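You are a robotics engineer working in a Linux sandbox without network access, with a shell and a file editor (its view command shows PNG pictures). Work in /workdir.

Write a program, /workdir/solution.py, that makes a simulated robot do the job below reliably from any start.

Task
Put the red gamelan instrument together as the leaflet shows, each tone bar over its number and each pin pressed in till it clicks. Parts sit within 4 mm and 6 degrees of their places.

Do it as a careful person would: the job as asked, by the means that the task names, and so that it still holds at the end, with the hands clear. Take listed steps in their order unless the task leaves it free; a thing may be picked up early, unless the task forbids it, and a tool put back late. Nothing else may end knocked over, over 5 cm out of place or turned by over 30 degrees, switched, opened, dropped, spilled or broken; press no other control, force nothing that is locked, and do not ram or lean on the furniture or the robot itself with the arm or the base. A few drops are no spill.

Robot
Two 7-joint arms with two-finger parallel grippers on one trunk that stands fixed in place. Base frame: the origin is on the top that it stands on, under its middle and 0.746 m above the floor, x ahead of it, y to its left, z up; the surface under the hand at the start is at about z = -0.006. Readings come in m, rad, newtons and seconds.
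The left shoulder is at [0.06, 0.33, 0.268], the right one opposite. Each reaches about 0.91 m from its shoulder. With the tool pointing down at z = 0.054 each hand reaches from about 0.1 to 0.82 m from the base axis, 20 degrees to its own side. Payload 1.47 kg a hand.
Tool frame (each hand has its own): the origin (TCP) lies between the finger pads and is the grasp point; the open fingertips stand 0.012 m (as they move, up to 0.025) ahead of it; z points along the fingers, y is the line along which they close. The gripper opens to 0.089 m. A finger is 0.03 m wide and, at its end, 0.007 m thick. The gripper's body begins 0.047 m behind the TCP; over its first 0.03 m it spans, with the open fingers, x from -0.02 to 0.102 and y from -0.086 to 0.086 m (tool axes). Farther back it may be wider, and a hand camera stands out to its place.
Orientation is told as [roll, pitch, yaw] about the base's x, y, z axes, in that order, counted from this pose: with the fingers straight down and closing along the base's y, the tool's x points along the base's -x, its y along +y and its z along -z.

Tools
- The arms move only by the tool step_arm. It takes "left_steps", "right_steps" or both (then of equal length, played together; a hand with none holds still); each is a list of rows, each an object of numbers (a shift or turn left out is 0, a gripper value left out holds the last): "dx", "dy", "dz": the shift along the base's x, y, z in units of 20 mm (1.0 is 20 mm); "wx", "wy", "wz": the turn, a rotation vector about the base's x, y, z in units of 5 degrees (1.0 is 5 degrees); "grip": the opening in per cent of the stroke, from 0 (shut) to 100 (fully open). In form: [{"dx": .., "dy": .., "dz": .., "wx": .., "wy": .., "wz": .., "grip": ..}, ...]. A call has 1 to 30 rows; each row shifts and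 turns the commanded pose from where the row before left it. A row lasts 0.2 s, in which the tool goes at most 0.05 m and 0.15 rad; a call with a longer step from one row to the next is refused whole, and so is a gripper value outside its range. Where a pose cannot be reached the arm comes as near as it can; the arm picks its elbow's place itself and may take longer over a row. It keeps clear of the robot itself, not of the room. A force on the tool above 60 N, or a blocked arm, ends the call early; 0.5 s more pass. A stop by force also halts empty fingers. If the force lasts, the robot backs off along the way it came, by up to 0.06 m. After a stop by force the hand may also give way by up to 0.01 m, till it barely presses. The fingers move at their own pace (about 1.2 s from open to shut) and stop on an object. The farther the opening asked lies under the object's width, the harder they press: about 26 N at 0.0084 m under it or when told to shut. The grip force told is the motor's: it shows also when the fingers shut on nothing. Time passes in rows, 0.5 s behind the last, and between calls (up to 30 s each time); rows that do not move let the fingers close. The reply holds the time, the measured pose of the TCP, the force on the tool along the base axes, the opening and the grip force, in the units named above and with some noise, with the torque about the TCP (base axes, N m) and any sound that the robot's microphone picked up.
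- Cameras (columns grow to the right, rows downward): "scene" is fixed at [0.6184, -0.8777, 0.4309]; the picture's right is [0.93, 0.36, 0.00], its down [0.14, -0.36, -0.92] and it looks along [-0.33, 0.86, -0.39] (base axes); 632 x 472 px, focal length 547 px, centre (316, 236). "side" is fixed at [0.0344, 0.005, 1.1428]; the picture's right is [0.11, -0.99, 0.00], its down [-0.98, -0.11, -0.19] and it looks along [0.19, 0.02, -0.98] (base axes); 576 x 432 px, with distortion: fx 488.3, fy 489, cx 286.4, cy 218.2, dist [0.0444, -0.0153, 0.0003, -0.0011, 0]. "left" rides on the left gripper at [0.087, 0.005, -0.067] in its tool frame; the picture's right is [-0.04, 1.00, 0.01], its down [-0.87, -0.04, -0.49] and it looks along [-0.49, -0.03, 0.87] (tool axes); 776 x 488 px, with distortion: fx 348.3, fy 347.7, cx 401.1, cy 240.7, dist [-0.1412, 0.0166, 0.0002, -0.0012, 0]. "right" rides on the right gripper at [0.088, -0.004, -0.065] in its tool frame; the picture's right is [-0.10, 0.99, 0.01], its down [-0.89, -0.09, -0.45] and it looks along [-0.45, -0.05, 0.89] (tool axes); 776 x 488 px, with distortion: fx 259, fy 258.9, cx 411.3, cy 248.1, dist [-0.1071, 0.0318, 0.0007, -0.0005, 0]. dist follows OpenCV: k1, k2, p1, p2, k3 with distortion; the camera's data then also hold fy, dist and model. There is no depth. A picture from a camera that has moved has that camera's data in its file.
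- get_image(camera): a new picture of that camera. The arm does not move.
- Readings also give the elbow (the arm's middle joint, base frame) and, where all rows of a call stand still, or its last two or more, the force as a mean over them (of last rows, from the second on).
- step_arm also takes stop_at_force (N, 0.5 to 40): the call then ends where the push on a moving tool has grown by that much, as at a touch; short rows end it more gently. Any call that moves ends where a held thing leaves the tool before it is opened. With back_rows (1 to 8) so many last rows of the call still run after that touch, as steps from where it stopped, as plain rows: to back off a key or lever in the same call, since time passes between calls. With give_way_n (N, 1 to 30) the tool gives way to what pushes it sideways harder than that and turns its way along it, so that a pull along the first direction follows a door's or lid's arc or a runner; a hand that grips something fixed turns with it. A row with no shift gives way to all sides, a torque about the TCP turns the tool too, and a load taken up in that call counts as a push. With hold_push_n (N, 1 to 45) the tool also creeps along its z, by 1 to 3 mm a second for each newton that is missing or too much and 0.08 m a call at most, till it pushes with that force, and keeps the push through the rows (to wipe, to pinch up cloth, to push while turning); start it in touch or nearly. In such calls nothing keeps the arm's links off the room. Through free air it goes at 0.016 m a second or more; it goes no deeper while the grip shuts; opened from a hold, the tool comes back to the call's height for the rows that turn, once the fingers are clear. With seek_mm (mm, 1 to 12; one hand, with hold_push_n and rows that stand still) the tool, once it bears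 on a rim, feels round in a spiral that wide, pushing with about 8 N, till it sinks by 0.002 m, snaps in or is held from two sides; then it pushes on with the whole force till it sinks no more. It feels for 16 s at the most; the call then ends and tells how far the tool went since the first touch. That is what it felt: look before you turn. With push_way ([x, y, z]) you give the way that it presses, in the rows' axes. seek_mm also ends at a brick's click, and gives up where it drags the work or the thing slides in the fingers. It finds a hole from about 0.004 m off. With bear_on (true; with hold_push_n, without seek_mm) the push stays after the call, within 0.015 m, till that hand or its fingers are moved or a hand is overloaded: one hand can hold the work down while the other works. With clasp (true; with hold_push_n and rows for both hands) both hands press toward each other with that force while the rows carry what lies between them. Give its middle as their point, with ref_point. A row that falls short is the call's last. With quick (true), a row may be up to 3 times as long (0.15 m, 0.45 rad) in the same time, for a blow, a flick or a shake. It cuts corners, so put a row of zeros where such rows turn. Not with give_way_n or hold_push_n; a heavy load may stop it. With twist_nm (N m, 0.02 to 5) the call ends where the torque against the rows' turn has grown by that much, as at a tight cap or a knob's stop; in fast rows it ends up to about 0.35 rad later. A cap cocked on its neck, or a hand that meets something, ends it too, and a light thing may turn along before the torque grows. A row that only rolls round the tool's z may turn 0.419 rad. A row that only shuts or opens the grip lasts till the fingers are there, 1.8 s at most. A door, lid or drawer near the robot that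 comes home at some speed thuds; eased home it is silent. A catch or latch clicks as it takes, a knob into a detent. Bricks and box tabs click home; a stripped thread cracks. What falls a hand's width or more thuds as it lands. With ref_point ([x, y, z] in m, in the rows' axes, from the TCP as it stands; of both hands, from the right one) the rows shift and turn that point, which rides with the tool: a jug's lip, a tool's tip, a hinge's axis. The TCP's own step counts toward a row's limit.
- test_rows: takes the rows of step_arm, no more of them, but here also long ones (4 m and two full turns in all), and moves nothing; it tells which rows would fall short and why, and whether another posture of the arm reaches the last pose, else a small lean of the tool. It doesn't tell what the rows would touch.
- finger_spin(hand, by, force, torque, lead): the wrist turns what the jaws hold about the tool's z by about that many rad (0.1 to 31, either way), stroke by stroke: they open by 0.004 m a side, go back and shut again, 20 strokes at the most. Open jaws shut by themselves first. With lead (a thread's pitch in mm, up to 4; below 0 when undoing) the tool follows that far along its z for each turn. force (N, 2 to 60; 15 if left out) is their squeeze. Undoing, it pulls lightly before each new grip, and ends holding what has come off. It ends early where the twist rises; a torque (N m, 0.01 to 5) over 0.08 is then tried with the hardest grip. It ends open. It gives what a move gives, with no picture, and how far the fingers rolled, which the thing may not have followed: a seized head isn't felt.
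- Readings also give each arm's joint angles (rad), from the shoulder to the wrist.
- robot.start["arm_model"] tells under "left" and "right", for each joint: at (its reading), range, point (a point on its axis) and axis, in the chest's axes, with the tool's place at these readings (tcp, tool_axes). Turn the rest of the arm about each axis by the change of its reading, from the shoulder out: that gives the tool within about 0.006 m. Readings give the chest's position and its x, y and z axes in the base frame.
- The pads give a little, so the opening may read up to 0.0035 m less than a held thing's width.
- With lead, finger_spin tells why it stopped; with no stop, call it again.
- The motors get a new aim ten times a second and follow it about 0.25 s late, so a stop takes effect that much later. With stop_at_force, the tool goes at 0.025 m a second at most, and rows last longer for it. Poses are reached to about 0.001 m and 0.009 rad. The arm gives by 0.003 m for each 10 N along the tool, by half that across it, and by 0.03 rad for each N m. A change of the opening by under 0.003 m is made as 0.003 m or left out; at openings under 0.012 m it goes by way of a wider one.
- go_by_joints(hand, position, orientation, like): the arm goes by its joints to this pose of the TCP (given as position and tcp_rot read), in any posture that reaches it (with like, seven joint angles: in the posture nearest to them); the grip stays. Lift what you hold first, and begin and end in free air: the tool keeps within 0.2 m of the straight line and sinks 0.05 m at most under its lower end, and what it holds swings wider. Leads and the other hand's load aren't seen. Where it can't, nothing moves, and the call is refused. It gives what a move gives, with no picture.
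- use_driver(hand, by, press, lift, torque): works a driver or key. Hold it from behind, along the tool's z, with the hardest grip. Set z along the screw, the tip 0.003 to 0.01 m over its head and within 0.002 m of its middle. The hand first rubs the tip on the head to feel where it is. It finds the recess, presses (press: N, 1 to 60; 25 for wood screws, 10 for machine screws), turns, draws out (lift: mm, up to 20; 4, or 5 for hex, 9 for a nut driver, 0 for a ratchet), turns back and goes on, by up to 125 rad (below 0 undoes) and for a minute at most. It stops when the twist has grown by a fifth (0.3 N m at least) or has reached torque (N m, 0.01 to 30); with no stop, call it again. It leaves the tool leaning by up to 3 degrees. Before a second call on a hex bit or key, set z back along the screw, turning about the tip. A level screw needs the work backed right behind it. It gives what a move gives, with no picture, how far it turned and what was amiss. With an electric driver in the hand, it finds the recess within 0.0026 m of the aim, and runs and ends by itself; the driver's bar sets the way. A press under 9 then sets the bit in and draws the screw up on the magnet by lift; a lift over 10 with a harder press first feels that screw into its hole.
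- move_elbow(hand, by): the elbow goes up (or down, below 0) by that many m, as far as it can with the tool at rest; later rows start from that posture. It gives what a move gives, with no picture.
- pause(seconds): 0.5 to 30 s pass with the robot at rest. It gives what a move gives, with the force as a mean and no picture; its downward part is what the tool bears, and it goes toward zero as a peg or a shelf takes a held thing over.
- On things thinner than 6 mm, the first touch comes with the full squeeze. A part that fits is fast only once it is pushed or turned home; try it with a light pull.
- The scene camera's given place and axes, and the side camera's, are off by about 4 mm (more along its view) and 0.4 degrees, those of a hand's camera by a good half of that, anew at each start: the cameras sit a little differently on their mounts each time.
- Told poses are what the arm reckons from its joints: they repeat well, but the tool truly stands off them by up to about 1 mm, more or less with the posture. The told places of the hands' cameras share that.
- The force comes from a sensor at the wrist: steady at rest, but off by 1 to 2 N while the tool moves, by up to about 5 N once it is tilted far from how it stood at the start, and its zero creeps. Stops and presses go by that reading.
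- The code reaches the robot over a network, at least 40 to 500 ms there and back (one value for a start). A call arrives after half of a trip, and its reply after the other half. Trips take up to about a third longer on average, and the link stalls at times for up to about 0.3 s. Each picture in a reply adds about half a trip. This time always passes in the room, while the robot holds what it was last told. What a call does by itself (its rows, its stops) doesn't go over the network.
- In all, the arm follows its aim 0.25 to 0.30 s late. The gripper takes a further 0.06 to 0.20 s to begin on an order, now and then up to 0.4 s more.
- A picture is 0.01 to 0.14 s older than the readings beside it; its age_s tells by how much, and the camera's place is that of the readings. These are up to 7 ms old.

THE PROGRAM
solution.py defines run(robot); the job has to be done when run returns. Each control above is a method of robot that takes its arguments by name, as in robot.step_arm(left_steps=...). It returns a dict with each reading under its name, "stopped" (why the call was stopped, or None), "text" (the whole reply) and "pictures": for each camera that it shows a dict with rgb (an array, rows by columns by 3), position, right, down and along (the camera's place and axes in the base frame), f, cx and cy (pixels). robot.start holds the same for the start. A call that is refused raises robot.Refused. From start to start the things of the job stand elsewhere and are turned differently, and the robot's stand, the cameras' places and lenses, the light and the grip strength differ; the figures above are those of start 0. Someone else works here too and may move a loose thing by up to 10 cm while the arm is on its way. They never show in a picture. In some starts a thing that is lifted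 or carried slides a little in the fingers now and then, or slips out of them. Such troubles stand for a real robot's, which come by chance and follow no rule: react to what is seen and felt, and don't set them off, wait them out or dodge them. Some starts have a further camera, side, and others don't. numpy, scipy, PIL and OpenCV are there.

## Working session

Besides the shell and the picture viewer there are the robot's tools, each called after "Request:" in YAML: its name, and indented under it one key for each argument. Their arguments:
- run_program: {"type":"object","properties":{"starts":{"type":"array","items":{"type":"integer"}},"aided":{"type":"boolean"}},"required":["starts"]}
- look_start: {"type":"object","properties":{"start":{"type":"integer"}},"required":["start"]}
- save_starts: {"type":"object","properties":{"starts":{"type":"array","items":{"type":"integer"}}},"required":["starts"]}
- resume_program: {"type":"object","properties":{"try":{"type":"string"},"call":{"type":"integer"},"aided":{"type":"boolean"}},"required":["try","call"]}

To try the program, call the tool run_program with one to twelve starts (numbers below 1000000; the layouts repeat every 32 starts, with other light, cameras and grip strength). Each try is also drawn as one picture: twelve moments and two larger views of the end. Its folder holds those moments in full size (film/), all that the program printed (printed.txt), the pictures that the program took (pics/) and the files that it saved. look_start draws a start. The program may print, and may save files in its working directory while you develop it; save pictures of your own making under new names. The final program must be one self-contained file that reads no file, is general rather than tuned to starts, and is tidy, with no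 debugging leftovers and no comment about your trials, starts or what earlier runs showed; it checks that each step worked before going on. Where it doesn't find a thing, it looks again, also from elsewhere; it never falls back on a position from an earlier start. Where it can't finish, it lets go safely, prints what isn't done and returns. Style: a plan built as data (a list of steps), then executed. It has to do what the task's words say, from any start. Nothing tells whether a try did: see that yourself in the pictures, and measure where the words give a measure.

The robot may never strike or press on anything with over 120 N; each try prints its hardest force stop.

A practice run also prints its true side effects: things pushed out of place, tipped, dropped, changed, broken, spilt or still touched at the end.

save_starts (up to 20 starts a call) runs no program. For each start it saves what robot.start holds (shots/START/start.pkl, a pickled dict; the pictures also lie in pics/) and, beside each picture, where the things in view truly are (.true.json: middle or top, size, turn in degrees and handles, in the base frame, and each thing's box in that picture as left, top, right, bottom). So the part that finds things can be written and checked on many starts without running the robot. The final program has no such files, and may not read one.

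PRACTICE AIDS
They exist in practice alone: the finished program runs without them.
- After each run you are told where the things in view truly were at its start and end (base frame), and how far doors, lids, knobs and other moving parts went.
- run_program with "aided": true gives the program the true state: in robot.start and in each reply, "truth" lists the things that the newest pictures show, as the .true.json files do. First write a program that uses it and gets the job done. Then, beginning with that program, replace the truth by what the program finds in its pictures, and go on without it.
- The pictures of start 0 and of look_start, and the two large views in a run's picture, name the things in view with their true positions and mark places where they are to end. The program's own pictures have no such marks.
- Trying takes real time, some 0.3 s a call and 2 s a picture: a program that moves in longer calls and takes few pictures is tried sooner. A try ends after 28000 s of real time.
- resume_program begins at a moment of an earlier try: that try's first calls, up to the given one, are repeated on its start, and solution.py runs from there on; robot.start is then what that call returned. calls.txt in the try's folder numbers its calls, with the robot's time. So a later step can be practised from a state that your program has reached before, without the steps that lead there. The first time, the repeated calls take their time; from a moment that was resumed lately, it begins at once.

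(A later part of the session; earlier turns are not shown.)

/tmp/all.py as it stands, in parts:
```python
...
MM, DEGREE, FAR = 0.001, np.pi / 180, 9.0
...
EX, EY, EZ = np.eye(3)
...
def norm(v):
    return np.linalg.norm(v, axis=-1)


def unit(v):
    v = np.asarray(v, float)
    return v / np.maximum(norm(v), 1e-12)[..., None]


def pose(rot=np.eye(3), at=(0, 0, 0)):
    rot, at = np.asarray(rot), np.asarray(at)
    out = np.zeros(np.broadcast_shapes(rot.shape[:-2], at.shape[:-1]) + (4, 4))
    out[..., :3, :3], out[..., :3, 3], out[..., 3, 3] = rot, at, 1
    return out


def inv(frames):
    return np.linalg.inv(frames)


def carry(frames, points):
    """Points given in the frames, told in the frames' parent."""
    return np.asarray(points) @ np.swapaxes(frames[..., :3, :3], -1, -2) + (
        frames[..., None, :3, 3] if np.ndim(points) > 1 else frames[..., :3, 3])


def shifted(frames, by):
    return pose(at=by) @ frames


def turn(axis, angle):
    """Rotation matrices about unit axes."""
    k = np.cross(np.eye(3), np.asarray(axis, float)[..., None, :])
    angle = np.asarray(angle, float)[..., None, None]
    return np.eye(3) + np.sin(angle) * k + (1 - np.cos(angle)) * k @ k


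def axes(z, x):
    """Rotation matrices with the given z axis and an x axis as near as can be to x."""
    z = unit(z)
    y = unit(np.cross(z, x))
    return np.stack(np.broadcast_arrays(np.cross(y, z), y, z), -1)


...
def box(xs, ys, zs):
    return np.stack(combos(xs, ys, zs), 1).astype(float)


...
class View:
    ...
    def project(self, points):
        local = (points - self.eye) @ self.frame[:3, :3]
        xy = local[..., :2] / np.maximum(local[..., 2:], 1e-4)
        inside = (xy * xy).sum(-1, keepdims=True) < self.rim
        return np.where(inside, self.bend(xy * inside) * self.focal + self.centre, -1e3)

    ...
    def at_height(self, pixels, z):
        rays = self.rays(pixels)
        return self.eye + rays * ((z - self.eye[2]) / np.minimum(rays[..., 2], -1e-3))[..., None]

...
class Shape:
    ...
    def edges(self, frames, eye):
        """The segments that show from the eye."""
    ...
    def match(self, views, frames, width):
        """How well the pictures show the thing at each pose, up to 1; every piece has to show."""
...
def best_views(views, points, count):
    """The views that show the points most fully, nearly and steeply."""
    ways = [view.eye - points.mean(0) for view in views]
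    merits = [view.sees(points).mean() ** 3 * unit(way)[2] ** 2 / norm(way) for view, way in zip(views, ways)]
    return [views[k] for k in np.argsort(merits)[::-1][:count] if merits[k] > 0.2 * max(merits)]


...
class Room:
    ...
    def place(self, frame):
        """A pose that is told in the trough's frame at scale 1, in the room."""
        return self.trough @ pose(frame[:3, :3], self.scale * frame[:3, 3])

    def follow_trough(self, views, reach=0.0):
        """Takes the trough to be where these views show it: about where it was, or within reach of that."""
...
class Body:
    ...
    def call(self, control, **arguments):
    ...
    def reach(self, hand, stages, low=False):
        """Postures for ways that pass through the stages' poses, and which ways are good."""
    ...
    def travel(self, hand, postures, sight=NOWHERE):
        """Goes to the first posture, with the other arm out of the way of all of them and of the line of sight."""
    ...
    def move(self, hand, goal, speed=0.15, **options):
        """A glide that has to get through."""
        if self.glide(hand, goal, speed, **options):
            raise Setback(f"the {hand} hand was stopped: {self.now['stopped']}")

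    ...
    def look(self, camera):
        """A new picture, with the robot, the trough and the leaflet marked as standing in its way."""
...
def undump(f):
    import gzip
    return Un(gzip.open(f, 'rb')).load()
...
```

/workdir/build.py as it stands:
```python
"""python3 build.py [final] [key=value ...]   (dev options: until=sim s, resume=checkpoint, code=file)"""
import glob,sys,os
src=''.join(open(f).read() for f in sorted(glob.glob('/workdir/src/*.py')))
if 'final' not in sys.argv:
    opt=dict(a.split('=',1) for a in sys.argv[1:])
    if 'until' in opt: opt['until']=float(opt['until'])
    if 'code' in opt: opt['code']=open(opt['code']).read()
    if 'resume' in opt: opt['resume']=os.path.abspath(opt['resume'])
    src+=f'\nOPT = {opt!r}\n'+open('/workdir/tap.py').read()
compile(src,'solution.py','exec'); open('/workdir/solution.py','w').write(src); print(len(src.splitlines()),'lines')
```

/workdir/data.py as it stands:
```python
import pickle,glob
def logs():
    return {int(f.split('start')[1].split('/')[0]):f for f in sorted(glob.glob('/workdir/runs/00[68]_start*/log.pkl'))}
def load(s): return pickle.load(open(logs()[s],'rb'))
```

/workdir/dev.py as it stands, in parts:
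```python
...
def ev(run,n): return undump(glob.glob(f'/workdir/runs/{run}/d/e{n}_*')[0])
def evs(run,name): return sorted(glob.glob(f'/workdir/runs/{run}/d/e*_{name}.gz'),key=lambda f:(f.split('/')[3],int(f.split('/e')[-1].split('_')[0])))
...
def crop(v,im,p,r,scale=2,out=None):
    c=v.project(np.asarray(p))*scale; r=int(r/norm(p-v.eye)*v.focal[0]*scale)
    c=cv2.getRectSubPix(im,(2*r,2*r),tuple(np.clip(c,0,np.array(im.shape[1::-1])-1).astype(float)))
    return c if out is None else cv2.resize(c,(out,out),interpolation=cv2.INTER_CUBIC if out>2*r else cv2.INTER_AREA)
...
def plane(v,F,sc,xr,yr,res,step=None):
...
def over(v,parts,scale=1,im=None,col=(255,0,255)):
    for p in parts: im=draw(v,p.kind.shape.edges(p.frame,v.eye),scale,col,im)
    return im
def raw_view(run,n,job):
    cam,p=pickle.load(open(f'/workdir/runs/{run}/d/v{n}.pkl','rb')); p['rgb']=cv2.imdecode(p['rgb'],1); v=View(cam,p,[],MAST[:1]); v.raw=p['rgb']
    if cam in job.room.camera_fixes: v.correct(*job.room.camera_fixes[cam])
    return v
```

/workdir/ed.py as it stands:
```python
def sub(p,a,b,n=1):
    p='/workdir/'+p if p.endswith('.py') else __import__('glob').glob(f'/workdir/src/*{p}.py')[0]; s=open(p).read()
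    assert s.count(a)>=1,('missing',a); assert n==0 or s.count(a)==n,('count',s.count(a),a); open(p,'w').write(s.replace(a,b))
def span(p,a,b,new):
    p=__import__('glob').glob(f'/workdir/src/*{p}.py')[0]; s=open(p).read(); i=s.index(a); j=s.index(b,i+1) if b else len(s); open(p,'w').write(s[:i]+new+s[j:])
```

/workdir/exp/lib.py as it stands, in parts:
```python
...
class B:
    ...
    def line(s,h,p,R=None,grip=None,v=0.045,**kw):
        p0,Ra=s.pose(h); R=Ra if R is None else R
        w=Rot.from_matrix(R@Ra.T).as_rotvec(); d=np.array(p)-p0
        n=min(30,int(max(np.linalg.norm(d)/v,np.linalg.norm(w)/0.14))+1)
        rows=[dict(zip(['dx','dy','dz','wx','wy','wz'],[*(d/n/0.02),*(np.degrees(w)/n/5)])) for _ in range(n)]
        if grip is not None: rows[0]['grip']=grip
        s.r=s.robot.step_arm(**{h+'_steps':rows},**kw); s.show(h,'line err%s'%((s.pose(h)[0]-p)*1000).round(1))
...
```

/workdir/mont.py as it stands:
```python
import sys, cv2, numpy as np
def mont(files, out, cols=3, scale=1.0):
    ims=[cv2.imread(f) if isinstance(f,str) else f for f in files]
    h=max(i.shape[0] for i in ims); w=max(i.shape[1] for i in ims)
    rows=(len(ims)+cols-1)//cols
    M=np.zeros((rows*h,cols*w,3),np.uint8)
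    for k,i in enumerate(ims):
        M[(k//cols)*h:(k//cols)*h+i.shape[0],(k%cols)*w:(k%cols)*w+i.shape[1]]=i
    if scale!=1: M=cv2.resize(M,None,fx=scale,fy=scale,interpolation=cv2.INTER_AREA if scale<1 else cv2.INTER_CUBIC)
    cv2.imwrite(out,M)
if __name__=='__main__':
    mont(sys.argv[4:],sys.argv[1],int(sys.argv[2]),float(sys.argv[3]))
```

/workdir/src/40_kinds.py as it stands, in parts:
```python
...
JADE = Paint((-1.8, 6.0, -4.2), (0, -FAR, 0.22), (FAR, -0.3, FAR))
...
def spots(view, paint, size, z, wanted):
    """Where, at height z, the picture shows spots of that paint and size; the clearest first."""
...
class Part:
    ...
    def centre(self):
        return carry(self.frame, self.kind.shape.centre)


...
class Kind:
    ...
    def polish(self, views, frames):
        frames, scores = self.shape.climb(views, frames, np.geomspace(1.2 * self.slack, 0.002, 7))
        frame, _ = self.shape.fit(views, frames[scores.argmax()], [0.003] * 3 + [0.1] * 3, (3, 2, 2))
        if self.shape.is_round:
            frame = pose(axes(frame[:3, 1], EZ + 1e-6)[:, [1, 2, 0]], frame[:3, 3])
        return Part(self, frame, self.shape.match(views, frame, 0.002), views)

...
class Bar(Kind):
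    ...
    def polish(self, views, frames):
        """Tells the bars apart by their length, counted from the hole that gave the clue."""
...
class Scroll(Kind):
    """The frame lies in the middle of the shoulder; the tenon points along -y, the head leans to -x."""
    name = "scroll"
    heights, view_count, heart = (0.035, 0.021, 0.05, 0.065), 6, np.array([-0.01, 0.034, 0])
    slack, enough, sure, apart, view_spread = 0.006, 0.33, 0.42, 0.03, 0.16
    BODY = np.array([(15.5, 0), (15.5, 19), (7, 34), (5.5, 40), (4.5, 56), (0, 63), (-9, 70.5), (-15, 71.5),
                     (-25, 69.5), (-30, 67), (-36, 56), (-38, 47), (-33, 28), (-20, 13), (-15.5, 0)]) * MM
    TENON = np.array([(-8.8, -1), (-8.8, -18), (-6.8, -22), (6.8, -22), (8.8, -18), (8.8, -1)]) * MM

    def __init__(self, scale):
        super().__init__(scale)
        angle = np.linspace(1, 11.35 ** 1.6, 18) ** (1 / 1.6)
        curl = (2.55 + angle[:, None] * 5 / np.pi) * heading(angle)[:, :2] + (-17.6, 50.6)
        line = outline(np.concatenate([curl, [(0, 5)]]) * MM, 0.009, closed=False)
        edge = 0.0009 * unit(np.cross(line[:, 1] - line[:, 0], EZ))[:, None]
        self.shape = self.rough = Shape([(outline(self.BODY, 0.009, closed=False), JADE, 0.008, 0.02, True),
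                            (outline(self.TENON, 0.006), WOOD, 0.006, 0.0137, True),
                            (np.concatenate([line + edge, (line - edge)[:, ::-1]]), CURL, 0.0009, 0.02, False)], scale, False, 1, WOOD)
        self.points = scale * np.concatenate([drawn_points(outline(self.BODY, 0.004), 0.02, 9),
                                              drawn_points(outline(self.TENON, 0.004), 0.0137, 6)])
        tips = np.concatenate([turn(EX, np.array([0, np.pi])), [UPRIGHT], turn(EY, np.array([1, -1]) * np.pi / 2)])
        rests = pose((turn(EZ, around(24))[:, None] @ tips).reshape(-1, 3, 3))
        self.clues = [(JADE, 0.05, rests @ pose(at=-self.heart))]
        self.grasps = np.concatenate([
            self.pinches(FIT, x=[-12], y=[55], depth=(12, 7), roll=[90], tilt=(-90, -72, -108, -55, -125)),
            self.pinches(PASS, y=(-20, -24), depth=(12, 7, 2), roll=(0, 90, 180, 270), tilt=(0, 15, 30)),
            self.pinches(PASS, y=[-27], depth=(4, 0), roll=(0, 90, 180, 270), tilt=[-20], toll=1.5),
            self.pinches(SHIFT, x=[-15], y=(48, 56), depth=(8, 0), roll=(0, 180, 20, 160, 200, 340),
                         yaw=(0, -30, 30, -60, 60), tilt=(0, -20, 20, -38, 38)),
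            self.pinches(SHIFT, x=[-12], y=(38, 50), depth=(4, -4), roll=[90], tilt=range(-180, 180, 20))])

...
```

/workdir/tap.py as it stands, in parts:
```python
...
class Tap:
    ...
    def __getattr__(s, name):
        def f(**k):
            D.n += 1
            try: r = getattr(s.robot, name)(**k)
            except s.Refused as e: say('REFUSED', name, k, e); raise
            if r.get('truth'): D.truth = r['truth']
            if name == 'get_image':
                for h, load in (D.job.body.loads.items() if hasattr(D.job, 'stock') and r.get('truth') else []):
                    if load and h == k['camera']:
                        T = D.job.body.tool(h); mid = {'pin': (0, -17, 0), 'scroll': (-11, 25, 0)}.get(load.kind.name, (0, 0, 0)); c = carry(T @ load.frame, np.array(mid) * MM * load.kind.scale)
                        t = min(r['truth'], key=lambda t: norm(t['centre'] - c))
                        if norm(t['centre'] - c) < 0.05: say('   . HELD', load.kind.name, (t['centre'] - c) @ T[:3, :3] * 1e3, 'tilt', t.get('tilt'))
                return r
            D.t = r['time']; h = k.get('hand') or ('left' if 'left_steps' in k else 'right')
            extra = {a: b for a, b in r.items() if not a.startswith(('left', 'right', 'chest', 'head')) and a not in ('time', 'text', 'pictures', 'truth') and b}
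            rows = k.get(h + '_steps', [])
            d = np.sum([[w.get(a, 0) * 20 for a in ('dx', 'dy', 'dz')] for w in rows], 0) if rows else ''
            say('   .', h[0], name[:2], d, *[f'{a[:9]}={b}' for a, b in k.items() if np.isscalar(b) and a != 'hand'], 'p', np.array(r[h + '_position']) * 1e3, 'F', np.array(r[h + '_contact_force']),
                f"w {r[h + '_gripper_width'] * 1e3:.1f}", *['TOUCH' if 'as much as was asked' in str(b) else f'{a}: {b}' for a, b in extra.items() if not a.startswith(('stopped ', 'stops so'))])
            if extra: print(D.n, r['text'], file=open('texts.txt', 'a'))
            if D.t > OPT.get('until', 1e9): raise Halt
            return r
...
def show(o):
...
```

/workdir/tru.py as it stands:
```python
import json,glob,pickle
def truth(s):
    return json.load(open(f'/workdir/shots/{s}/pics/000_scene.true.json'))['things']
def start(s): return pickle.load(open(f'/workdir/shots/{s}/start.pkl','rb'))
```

```bash
cd /workdir; ls runs/016_start26/film; for s in 15 22; do ./evl 016_start$s 40 300 150; echo; done
```

```text
00_0s.png
01_21s.png
02_33s.png
03_49s.png
04_98s.png
05_120s.png
06_136s.png
07_163s.png
08_197s.png
09_234s.png
10_264s.png
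11_296s.png
[40 69s] take_stock e1 b 1 -> <b 1 [305 516 18] 0.86> <b 7 [307 -238 19] 0.86> <b 4 [357 -206 19] 0.85> <b 5 [159 551 18] 0.85> <b 2 [423 -204 18] 0.8
[40 69s] take_stock e2 pin -> <pin [560 -50 2.9] 0.85> <pin [355 407 2.9] 0.84> <pin [513 233 2.9] 0.83> <pin [540 28 2.9] 0.79> <pin [446 587 2.9] 0.
[40 69s] take_stock e3 scroll -> <scroll [611 -178 15 ] 0.71>
[40 69s] take_stock e4 mallet -> <mallet [508 -189 25 ] 0.64>
[40 69s] >> carry_out e5 fit the left scroll
[46 110s] take_stock e6 scroll 0.07 -> <scroll [610 -177 15 ] 0.76>
[46 110s] choose e7 <scroll [610 -177 15 ] 0.76> -> Way(0.7 right use 1 c 0.0 w 17 o 29)
[54 131s] >> hand_over e9 right
[64 159s] >> insert e10 left fit the left scroll
[69 172s] . HELD scroll [1.3 -1. -0.7] tilt 2
[69 172s] follow_trough -> [0.6 0. 0.1 0. 0. -0. ]
[76 184s] follow_trough -> [-0.2 -0.2 0.1 0. 0. -0.1]
[76 184s] seen_near scroll -> None
[76 184s] sits e11 fit the left scroll -> False
[76 184s] !! carry_out e5 the scroll is not seen in its place
[76 184s] >> carry_out e12 fit the left scroll
[82 194s] follow_trough -> [-0.1 0. 0.1 0. 0. 0. ]
[82 194s] seen_near scroll -> [-1.7 -0.1 -0.5 0. -0.5 0. ]
[82 194s] sits e13 fit the left scroll -> True
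[82 194s] >> carry_out e14 fit the right scroll
[118 254s] take_stock e15 scroll ->
[159 331s] take_stock e16 scroll -> <scroll [494 361 13] 0.45>
[165 348s] take_stock e17 scroll 0.07 -> <scroll [494 361 14 ] 0.50>
[165 348s] choose e18 <scroll [494 361 14 ] 0.50> -> Way(2.3 right use 0 c 0.2 w 39 o 51)
[171 369s] !! pick_up e19 the fingers did not get hold of the scroll
[171 369s] !! carry_out e14 the fingers did not get hold of the scroll
[172 371s] >> carry_out e20 fit the right scroll
[180 387s] take_stock e21 scroll 0.07 -> <scroll [495 361 14] 0.47>
[180 387s] choose e22 <scroll [495 361 14] 0.47> -> Way(3.5 left use 1 c 2.5 w 27 o 39)
[188 412s] >> hand_over e24 left
[195 427s] >> insert e25 right fit the right scroll
[201 441s] . HELD scroll [1. -0.1 0.6] tilt 3
[201 441s] follow_trough -> [-0.4 0.1 -0.3 0. 0. 0. ]
[208 453s] follow_trough -> [-0. 0.3 -0. 0. 0. -0. ]
[208 453s] seen_near scroll -> None
[208 453s] sits e26 fit the right scroll -> False
[208 453s] !! carry_out e20 the scroll is not seen in its place
[208 453s] >> carry_out e27 fit the right scroll
[214 462s] follow_trough -> [-0.5 -0.4 -0.8 0. 0. 0.1]
[214 462s] seen_near scroll -> [-2.7 -0. -0.2 -0. -0.5 0. ]
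[214 462s] sits e28 fit the right scroll -> True
[214 462s] >> carry_out e29 lay the mallet in its cradles
[221 473s] take_stock e30 mallet 0.07 -> <mallet [508 -188 24 ] 0.76>
[221 473s] choose e31 <mallet [508 -188 24 ] 0.76> -> Way(2.3 right use 0 c 0.7 w 13 o 25)
[229 492s] >> insert e33 right lay the mallet in its cradles
[232 500s] . HELD mallet [1.2 0. -0.3] tilt 0
[232 500s] measure_load e34 right -> [-0.9 0.2 -0.3 -0. -3.6 -0. ]
[232 500s] follow_trough -> [0. -0.3 0.5 0. 0. -0.1]
[239 512s] follow_trough -> [0.1 -0.1 0.1 0. 0. -0. ]
[239 512s] seen_near mallet -> None
[239 512s] sits e35 lay the mallet in its cradles -> False
[239 512s] !! carry_out e29 the mallet is not seen in its place
[239 512s] >> carry_out e36 lay the mallet in its cradles
[247 527s] follow_trough -> [1.1 0.3 0.1 0. 0. 0.1]
[247 527s] seen_near mallet -> [0.7 0.6 0.1 0. -0. -0.1]
[247 527s] sits e37 lay the mallet in its cradles -> True

[46 99s] take_stock e6 scroll 0.07 -> <scroll [17 -131 16] 0.55>
[46 99s] choose e7 <scroll [17 -131 16] 0.55> -> Way(1.8 right use 1 c 0.1 w 30 o 42)
[50 113s] !! pick_up e8 the scroll is no longer where it was
[50 113s] !! carry_out e5 the scroll is no longer where it was
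[51 115s] >> carry_out e9 fit the left scroll
[58 127s] take_stock e10 scroll 0.07 -> <scroll [17 -131 16] 0.61>
[58 127s] choose e11 <scroll [17 -131 16] 0.61> -> Way(4.1 right use 1 c 1.5 w 17 o 29)
[67 150s] >> hand_over e13 right
[76 167s] >> insert e14 left fit the left scroll
[81 178s] . HELD scroll [-0.7 0.8 -0.8] tilt 2
[81 178s] follow_trough -> [0.2 0.1 -0.6 0. 0. -0.1]
[88 189s] follow_trough -> [-0. 0.5 -0.1 0. 0. -0. ]
[88 189s] seen_near scroll -> None
[88 189s] sits e15 fit the left scroll -> False
[88 189s] !! carry_out e9 the scroll is not seen in its place
[88 189s] >> carry_out e16 fit the left scroll
[94 196s] follow_trough -> [-0.3 -0.2 0.1 0. 0. 0.1]
[94 196s] seen_near scroll -> [-1.8 0.1 -0.6 -0. 0.5 0. ]
[94 196s] sits e17 fit the left scroll -> True
[94 196s] >> carry_out e18 fit the right scroll
[100 204s] take_stock e19 scroll 0.07 -> <scroll [383 388 16] 0.70>
[100 204s] choose e20 <scroll [383 388 16] 0.70> -> Way(5.8 left use 1 c 1.5 w 17 o 23)
[106 220s] !! pick_up e21 the fingers did not get hold of the scroll
[106 220s] !! carry_out e18 the fingers did not get hold of the scroll
[107 222s] >> carry_out e22 fit the right scroll
[113 228s] take_stock e23 scroll 0.07 -> <scroll [383 388 16] 0.70>
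[113 228s] choose e24 <scroll [383 388 16] 0.70> -> Way(7.2 left use 1 c 2.6 w 17 o 23)
[118 244s] !! pick_up e25 the fingers did not get hold of the scroll
[118 244s] !! carry_out e22 the fingers did not get hold of the scroll
[119 245s] >> carry_out e26 fit the right scroll
[125 253s] take_stock e27 scroll 0.07 -> <scroll [383 388 16] 0.74>
[125 253s] choose e28 <scroll [383 388 16] 0.74> -> Way(8.4 left use 1 c 2.5 w 17 o 23)
[132 270s] >> hand_over e30 left
[141 289s] >> insert e31 right fit the right scroll
[145 298s] . HELD scroll [-2.2 -1.1 0.6] tilt 1
[145 298s] follow_trough -> [0.4 -0.5 0.6 0. 0. 0.1]
[152 308s] follow_trough -> [0. -0.4 -0.1 0. 0. -0. ]
[152 308s] seen_near scroll -> None
[152 308s] sits e32 fit the right scroll -> False
[152 308s] !! carry_out e26 the scroll is not seen in its place
[152 308s] >> carry_out e33 fit the right scroll
[158 315s] follow_trough -> [0.1 0.3 -0. 0. 0. 0.1]
[158 315s] seen_near scroll -> [-1.7 0. 0.3 0. -0.1 0. ]
[158 315s] sits e34 fit the right scroll -> True
[158 315s] >> carry_out e35 lay the mallet in its cradles
[164 322s] take_stock e36 mallet 0.07 -> <mallet [392 -364 9.7] 0.92>
[164 322s] choose e37 <mallet [392 -364 9.7] 0.92> -> Way(1.1 right use 0 c 0.0 w 13 o 25)
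[172 342s] >> insert e39 right lay the mallet in its cradles
[175 351s] . HELD mallet [1.2 -0. -0.7] tilt 1
[175 351s] measure_load e40 right -> [4. 0.1 -1.8 0. 1.2 0. ]
[175 351s] follow_trough -> [-1.4 0.6 -0.2 0. 0. -0.1]
[182 362s] follow_trough -> [0.2 -0. 0.1 0. 0. 0. ]
[182 362s] seen_near mallet -> [-0.4 -3.9 0. -0. 0. 0. ]
[182 362s] sits e41 lay the mallet in its cradles -> True
```

```bash
cd /workdir && cat > /tmp/x.py <<'E'
from dev import *
best=[]
for r in ('016_start26','016_start22','016_start15','016_start30','015_start0','015_start15','015_start30','015_start12'):
    job=ev(r,5)['job']; pg=job.room.page; P=carry(pg,box((0.0,0.2),(0.02,0.14),[0]))
    for f in glob.glob(f'runs/{r}/d/v*.pkl'):
        cam,p=pickle.load(open(f,'rb')); d=P-np.array(p['position']); n=unit(pg[:3,2])
        if (unit(d)@np.array(p['along'])).min()>0.75: best.append((p['f']/norm(d).mean()*np.sqrt(abs(unit(d.mean(0))@n)),r,int(f.split('/v')[-1][:-4])))
best.sort(reverse=True); print(best[:6]); ims=[]
for _,r,n in best[:2]:
    job=ev(r,5)['job']; v=raw_view(r,n,job); ims.append(plane(v,job.room.page,1,(-215,215),(0,300),0.5))
mont(ims,'v/a.png',2)
E
./py /tmp/x.py
```

```text
[(np.float64(903.7447203235222), '015_start15', 623), (np.float64(903.2194716863927), '015_start15', 621), (np.float64(808.722928312725), '015_start12', 286), (np.float64(777.1335786998342), '015_start15', 625), (np.float64(746.2600702564137), '015_start0', 84), (np.float64(697.6379147347261), '016_start15', 2)]
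```

View /workdir/v/a.png

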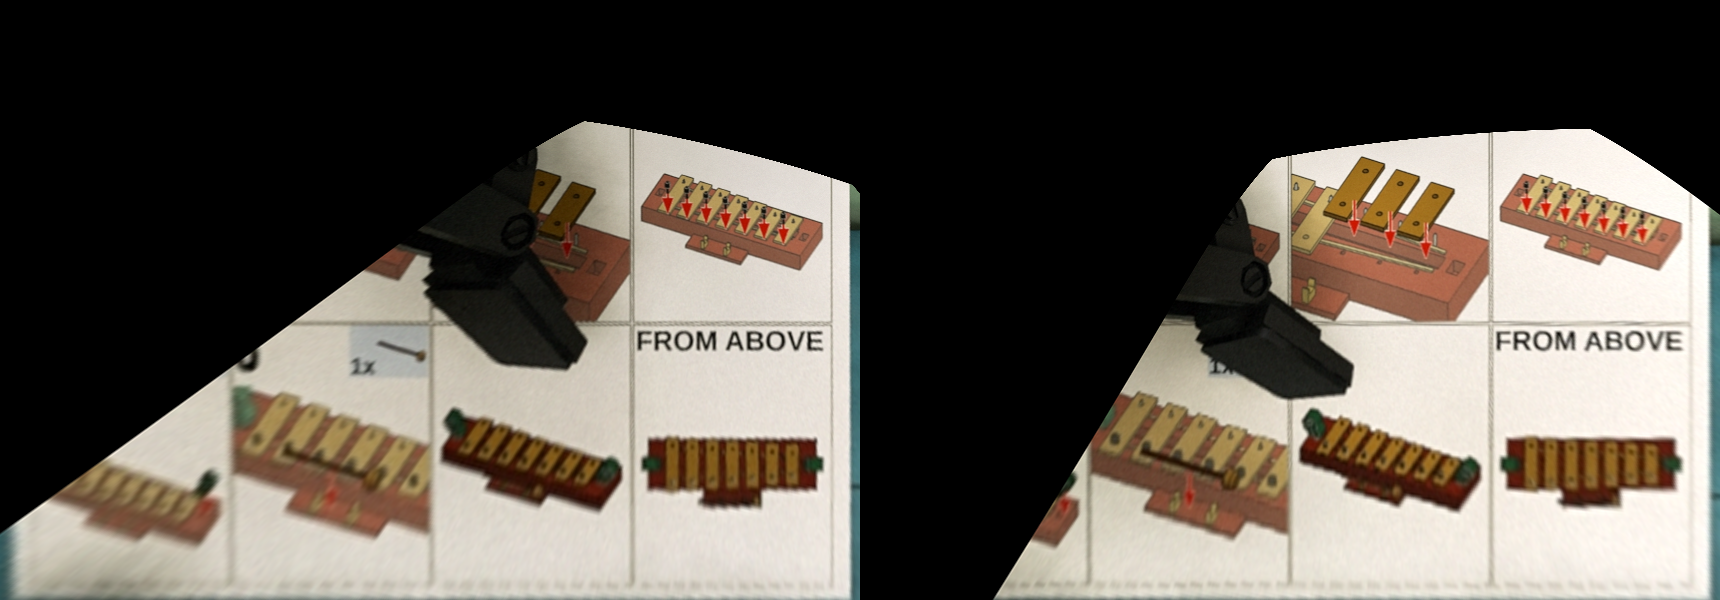

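```bash
cd /workdir && cat > exp/c2.py <<'E'
body, room = job.body, job.room
room.table_z -= 0.06
n = unit(room.page[:3, 2]); rnd = np.random.default_rng(1)
for xy in ((0.15, 0.062), (0.15, 0.058), (-0.05, 0.055), (-0.05, 0.058), (0.05, 0.06)):
    target = carry(room.page, [*xy, 0]); N = 6000
    d = rnd.uniform(0.085, 0.16, N); eyes = target + d[:, None] * unit(n + rnd.normal(size=(N, 3)) * 0.12 + 0.15 * EZ)
    tools = pose(axes(target - eyes, rnd.normal(size=(N, 3))) @ turn(EX, rnd.uniform(-0.35, -0.1, N)) @ turn(EY, rnd.uniform(-0.3, 0.3, N)), eyes) @ inv(body.mounts['left'])
    q, good = body.reach('left', [shifted(tools, 0.1 * n + 0.08 * EZ), tools]); k = np.argmin(d + 9 * ~good); print(d[k], good.sum())
    body.travel('left', q[k]); body.move('left', tools[k], 0.05); body.call('pause', seconds=0.5); v = body.look('left'); print(v.path[-8:])
    body.move('left', shifted(tools[k], 0.1 * n + 0.08 * EZ))
E
python3 build.py resume=runs/016_start15/d/e5_carry_out.gz code=exp/c2.py; sed -n 38,42p runs/016_start15/calls.txt
```

```text
1936 lines
38 66.3 s get_image
39 69.2 s go_by_joints
40 69.6 s get_image
41 103.6 s go_by_joints
42 104.0 s get_image
```

Request:
resume_program:
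  try: "016_start15"
  call: 40
  aided: true

```text
start 15: the program ran to its end; ended at 139 s after 29 calls; force stops 0; side effects: none; picture: runs/017_start15/film.png
truly, at the start (base frame, m): saron trough middle [0.288, 0.119, 0.034], turned -89.0 degrees; tone bar middle [0.305, 0.517, 0.019], turned 154.0 degrees; tone bar middle [0.424, -0.205, 0.02], turned -167.0 degrees; tone bar middle [0.384, 0.51, 0.019], turned -19.0 degrees; tone bar middle [0.358, -0.206, 0.02], turned -167.0 degrees; tone bar middle [0.159, 0.552, 0.019], turned 158.0 degrees; tone bar middle [0.23, 0.555, 0.019], turned 149.0 degrees; tone bar middle [0.308, -0.239, 0.02], turned -165.0 degrees; end scroll middle [0.494, 0.36, 0.013], turned -83.0 degrees; end scroll middle [0.612, -0.178, 0.015], turned 57.0 degrees; wooden mallet middle [0.509, -0.189, 0.024], turned -85.0 degrees; bar pin middle [0.446, 0.587, 0.003], turned 2.0 degrees; bar pin middle [0.514, 0.233, 0.003], turned -47.0 degrees; bar pin middle [0.464, 0.493, 0.003], turned 33.0 degrees; bar pin middle [0.541, 0.029, 0.003], turned -69.0 degrees; bar pin middle [0.356, 0.408, 0.003], turned -161.0 degrees
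truly, at the end (base frame, m): saron trough middle [0.288, 0.119, 0.034], turned -89.0 degrees; tone bar middle [0.305, 0.517, 0.019], turned 154.0 degrees; tone bar middle [0.424, -0.205, 0.02], turned -167.0 degrees; tone bar middle [0.384, 0.51, 0.019], turned -19.0 degrees; tone bar middle [0.358, -0.206, 0.02], turned -167.0 degrees; tone bar middle [0.159, 0.552, 0.019], turned 158.0 degrees; tone bar middle [0.23, 0.555, 0.019], turned 149.0 degrees; tone bar middle [0.308, -0.239, 0.02], turned -165.0 degrees; end scroll middle [0.494, 0.36, 0.013], turned -83.0 degrees; end scroll middle [0.612, -0.178, 0.015], turned 57.0 degrees; wooden mallet middle [0.509, -0.189, 0.024], turned -85.0 degrees; bar pin middle [0.446, 0.587, 0.003], turned 2.0 degrees; bar pin middle [0.514, 0.233, 0.003], turned -47.0 degrees; bar pin middle [0.464, 0.493, 0.003], turned 33.0 degrees; bar pin middle [0.541, 0.029, 0.003], turned -69.0 degrees; bar pin middle [0.356, 0.408, 0.003], turned -161.0 degrees
0.10357873134609584 547
/v45.pkl
0.10237798369587199 503
/v50.pkl
0.10744716587547576 260
/v56.pkl
0.10921758809788323 276
/v61.pkl
0.09840305335989052 416
/v68.pkl
real 143 cpu 10 sim 139 calls 69 MB 704
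```

```bash
cd /workdir && cat > /tmp/x.py <<'E'
from dev import *
job=ev('016_start15',5)['job']; ims=[]
for n,xr,yr in ((45,(103,203),(36,90)),(50,(103,203),(36,90)),(56,(-100,0),(26,80)),(68,(2,102),(36,90))):
    v=raw_view('017_start15',n,job); im=plane(v,job.room.page,1,xr,yr,0.11); ims.append((255*(im/255)**0.6).astype(np.uint8))
mont(ims,'v/a.png',2)
E
./py /tmp/x.py
```

```text
(no output)
```

View /workdir/v/a.png

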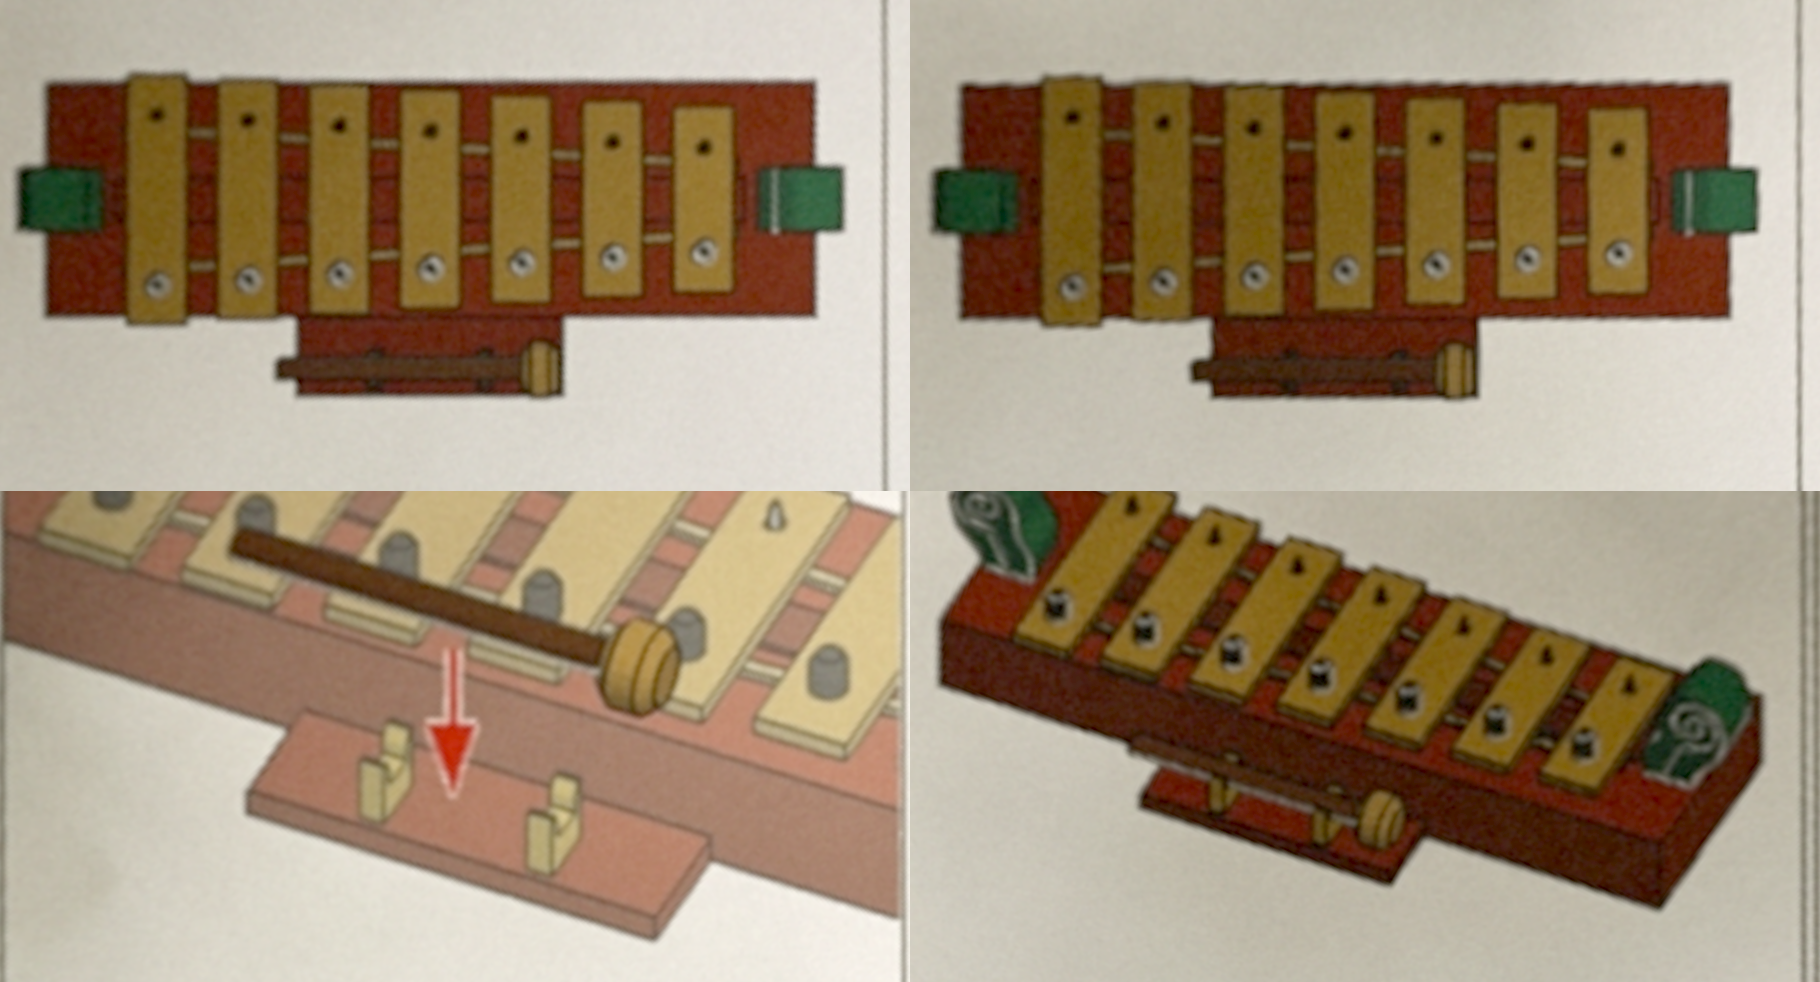

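```bash
cd /workdir && cat > /tmp/x.py <<'E'
from dev import *
import tru
print([np.round(np.array(tru.truth(n)[i]['size'])/(tru.truth(n)[0]['size'][0]/.49)*1e3,1) for n in (30,15,26,22) for i in (8,10)])
ims=[]
for r,e in (('016_start15',13),('016_start22',17),('016_start22',34)):
    c=ev(r,e); job=c['job']; st,views=c['args']; job.room.follow_trough(views); k=st.kind; F=job.room.place(st.seat)
    for v in (views[0],views[2]):
        s=np.sign((v.eye-F[:3,3])@F[:3,2]); im=plane(v,F@pose(at=s*0.02*k.scale*EZ),k.scale,(-50,26),(-6,80),0.15,10); im=(255*(im/255)**0.6).astype(np.uint8)
        for a,b in k.shape.segments/k.scale*1e3: cv2.line(im,(int((a[0]+50)/.15),int((80-a[1])/.15)),(int((b[0]+50)/.15),int((80-b[1])/.15)),(255,0,255),1)
        ims.append(im)
mont(ims,'v/a.png',3)
E
./py /tmp/x.py
```

```text
[array([55.5, 39.8, 94.2]), array([180.1,  35.6,  35.6]), array([55.6, 40.1, 93.7]), array([180.1,  35. ,  35. ]), array([55.5, 39.5, 93.9]), array([179.3,  35.2,  35.2]), array([54.9, 40.4, 94.3]), array([180.3,  35.2,  35.2])]
```

View /workdir/v/a.png

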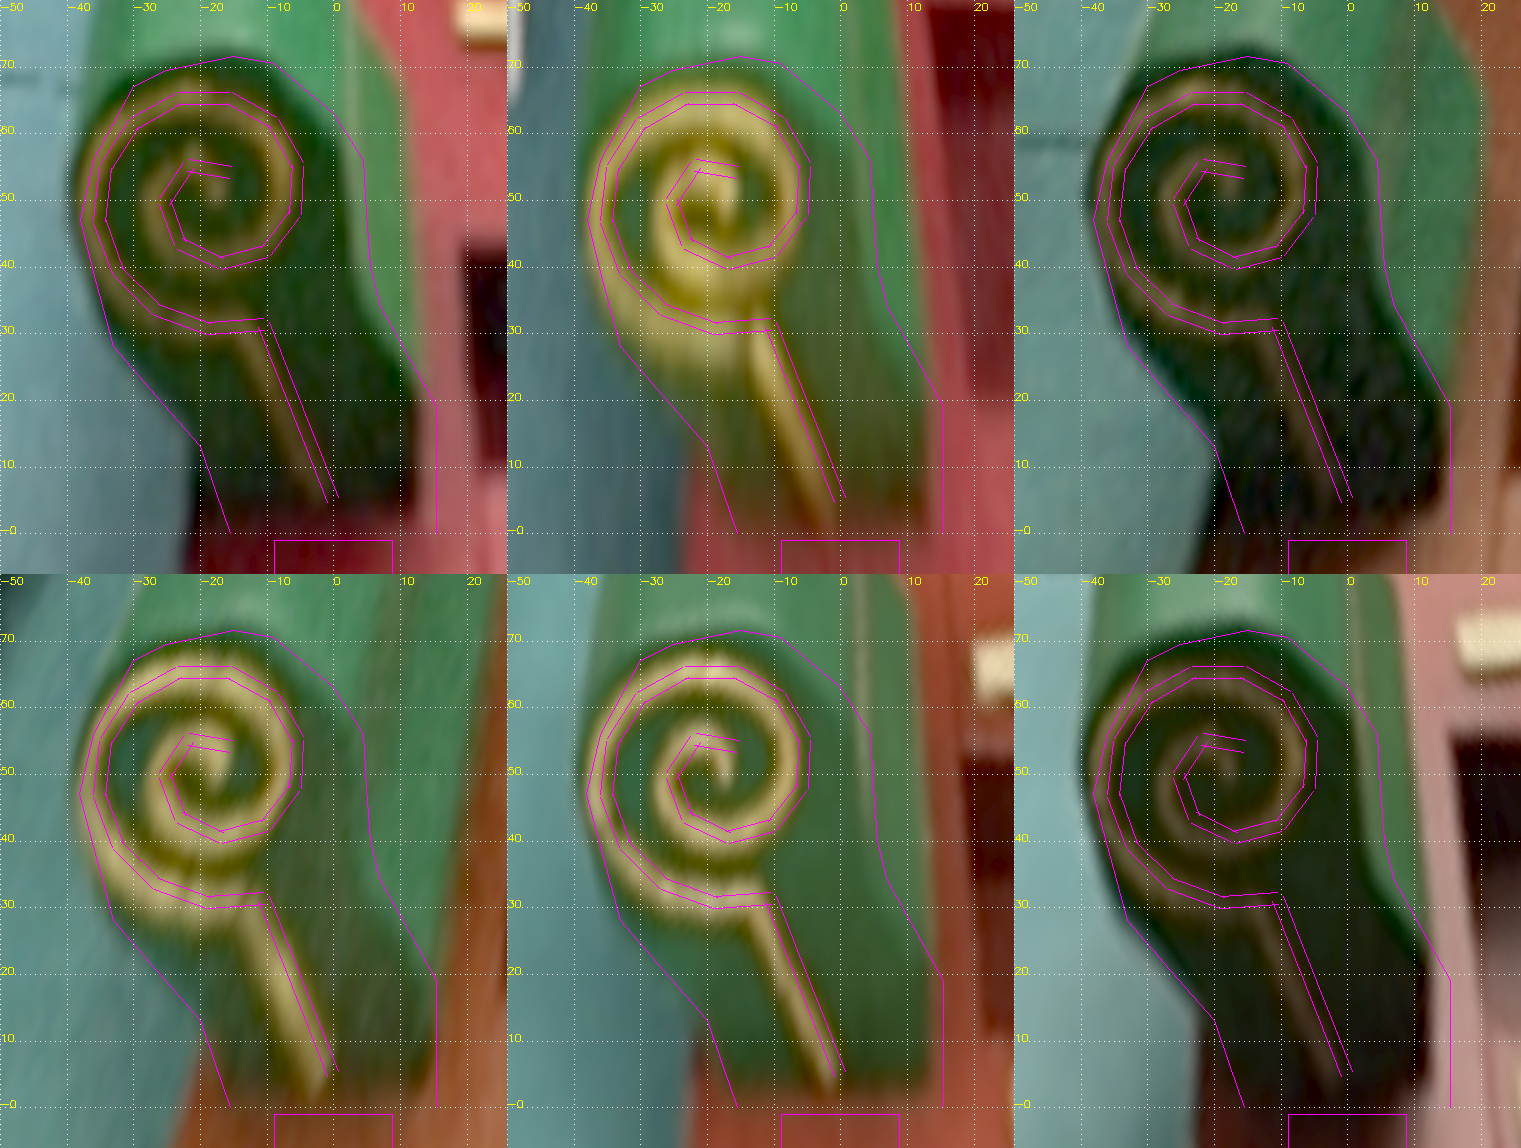

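```bash
cd /workdir && cat > /tmp/x.py <<'E'
from dev import *
ims=[]
for r,e in (('016_start15',7),('016_start22',20),('016_start26',7)):
    c=ev(r,e); part=c['args'][0]; k=part.kind; F=part.frame; v=part.views[0]
    s=np.sign((v.eye-F[:3,3])@F[:3,2]); im=plane(v,F@pose(at=s*0.02*k.scale*EZ),k.scale,(-50,26),(-28,80),0.2,10)
    for sg in k.shape.edges(F,v.eye):
        a,b=(carry(inv(F),v.at_height(v.project(sg),carry(F,s*0.02*k.scale*EZ)[2])))/k.scale*1e3
        cv2.line(im,(int((a[0]+50)/.2),int((80-a[1])/.2)),(int((b[0]+50)/.2),int((80-b[1])/.2)),(255,0,255),1)
    ims.append(im)
for r,i in (('015_start15',0),('015_start0',6),('015_start30',0)):
    c=undump(evs(r,'sits')[i]); job=c['job']; st,views=c['args']; job.room.follow_trough(views); s=np.sign(st.seat[0,3])
    ims.append(plane(views[0],job.room.trough@pose(turn(EZ,np.pi*(s<0))),job.room.scale,(180,256),(-54,54),0.2,10))
mont(ims,'v/a.png',3)
E
./py /tmp/x.py
```

```text
(no output)
```

View /workdir/v/a.png

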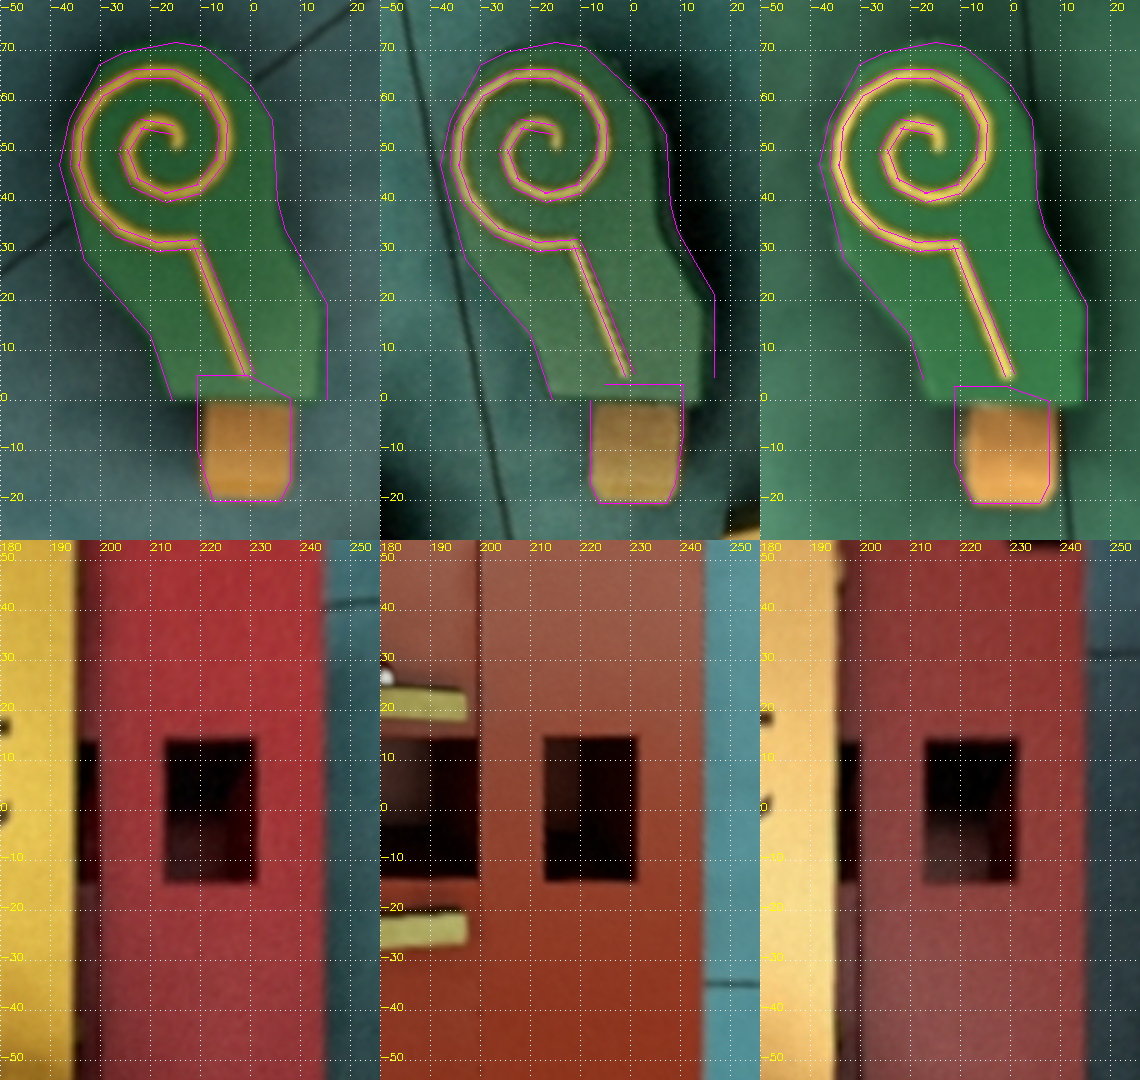

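```bash
cd /workdir && cat > /tmp/e.py <<'E'
from ed import *
span('kinds','    BODY = np.array','    TENON','''    BODY = np.array([(14, 0), (14, 19), (5.5, 34), (4, 40), (3, 56), (-1, 63), (-10, 70.5), (-16, 71.5),
                     (-26, 69.5), (-31, 67), (-37, 56), (-39, 47), (-34, 28), (-21, 13), (-16.5, 0)]) * MM
''')
sub('kinds','(-17.6, 50.6)','(-18.7, 50.6)'); sub('kinds','[curl, [(0, 5)]]','[curl, [(-1.2, 5)]]')
sub('tap.py',"'scroll': (-11, 25, 0)","'scroll': (-12.5, 25, 0)")
E
PYTHONPATH=. python3 /tmp/e.py; cat > /tmp/x.py <<'E'
from dev import *
part=ev('016_start15',18)['args'][0]; k=part.kind; ims=[]
def pieces(views,F):
    sh=k.shape; M=sh.members; S=sh.sunk; o=[]
    for i in range(3): sh.members=M[:,i:i+1]; sh.sunk=S[i:i+1]; o.append(sh.match(views,F,0.002))
    sh.members=M; sh.sunk=S; return np.array(o)
for e in (3,15,17):
    c=ev('016_start15',e); views=c['args'][1]; near=best_views(views,part.points,6)
    p=k.polish(near,part.frame[None]); print(e,len(near),show(p),pieces(near,part.frame),pieces(near,p.frame))
    for v in near[:4]:
        sp=spots(v,JADE,0.05,part.centre[2],lambda P:norm(P-part.centre)<0.05); print('  ',len(sp),pieces([v],part.frame))
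        ims.append(crop(v,over(v,[part],4),part.centre,0.07,4,300))
    while len(ims)%4: ims.append(ims[0]*0)
mont(ims,'v/a.png',4)
E
./py /tmp/x.py; ./lg 016_start15 166 171; ./lg 016_start22 101 106; ./lg 016_start22 114 118
```

```text
3 6 <scroll [494.181 361.33   11.665] 0.31> [0.494 0.252 0.12 ] [0.577 0.28  0.126]
   1 [0.522 0.501 0.169]
   2 [0.311 0.642 0.   ]
   1 [0.519 0.373 0.169]
   1 [0.456 0.    0.094]
15 4 <scroll [495.9   362.188  14.573] 0.40> [0.631 0.453 0.162] [0.543 0.458 0.223]
   1 [0.613 0.575 0.166]
   1 [0.597 0.439 0.167]
   1 [0.547 0.    0.094]
   1 [0.51  0.75  0.159]
17 3 <scroll [494.65  360.944  13.244] 0.51> [0.671 0.59  0.268] [0.67  0.592 0.294]
   1 [0.638 0.575 0.368]
   1 [0.627 0.479 0.112]
   1 [0.605 0.584 0.254]
[166 356s] r go p [502.3 304.4 175.4] F [0.9 0. -0.6] w 27.6
[167 358s] r st [0 0 0] p [502.1 304.4 175.6] F [0.9 0.3 -0.5] w 50.7
[168 363s] r st [-0.1 0.1 -94.7] sf=6.0 p [501.5 304.5 80.9] F [0.7 0.4 -0.5] w 50.7
[170 366s] r st [-2.4 23.8 -43.9] sf=4.0 p [500.3 322.9 48.1] F [1.4 0.7 -0.3] w 50.7 TOUCH
[171 369s] r st [2.8 -24.1 43.7] sf=20 p [503. 298.1 92.4] F [1.1 0.4 -0.5] w 50.7
[171 369s] !! pick_up e19 the fingers did not get hold of the scroll
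[171 369s] !! carry_out e14 the fingers did not get hold of the scroll
[101 209s] l go p [390.2 363. 176.7] F [0. 0.3 0.3] w 48.8
[102 210s] l st [0 0 0] p [390.3 362.9 176.6] F [0. 0.3 0.3] w 22.9
[103 215s] l st [0.4 -0.4 -92.9] sf=6.0 p [390.1 362.9 83.4] F [0. 0.1 0. ] w 22.9
[105 218s] l st [-1.2 -17.4 -46.7] sf=4.0 p [389.3 348.7 44.8] F [0. 0.2 0. ] w 22.9 TOUCH
[106 220s] l st [1.8 16.9 47. ] sf=20 p [391.4 366.3 92.2] F [0. -0.2 0.4] w 22.9
[106 220s] !! pick_up e21 the fingers did not get hold of the scroll
[106 220s] !! carry_out e18 the fingers did not get hold of the scroll
[114 233s] l go p [389.4 341. 176.9] F [-0.1 -0.1 0.1] w 22.9
[115 238s] l st [-0.7 0. -87. ] sf=6.0 p [389.1 341.3 90.3] F [0.1 0.1 0. ] w 22.9
[117 241s] l st [-0.4 -0.3 -50.4] sf=4.0 p [389.6 341. 48.3] F [0. 0.2 -0.1] w 22.9 TOUCH
[118 244s] l st [-0.2 -0.1 50. ] sf=20 p [389.4 341.3 97.8] F [0.1 -0.1 0.3] w 22.9
[118 244s] !! pick_up e25 the fingers did not get hold of the scroll
[118 244s] !! carry_out e22 the fingers did not get hold of the scroll
```

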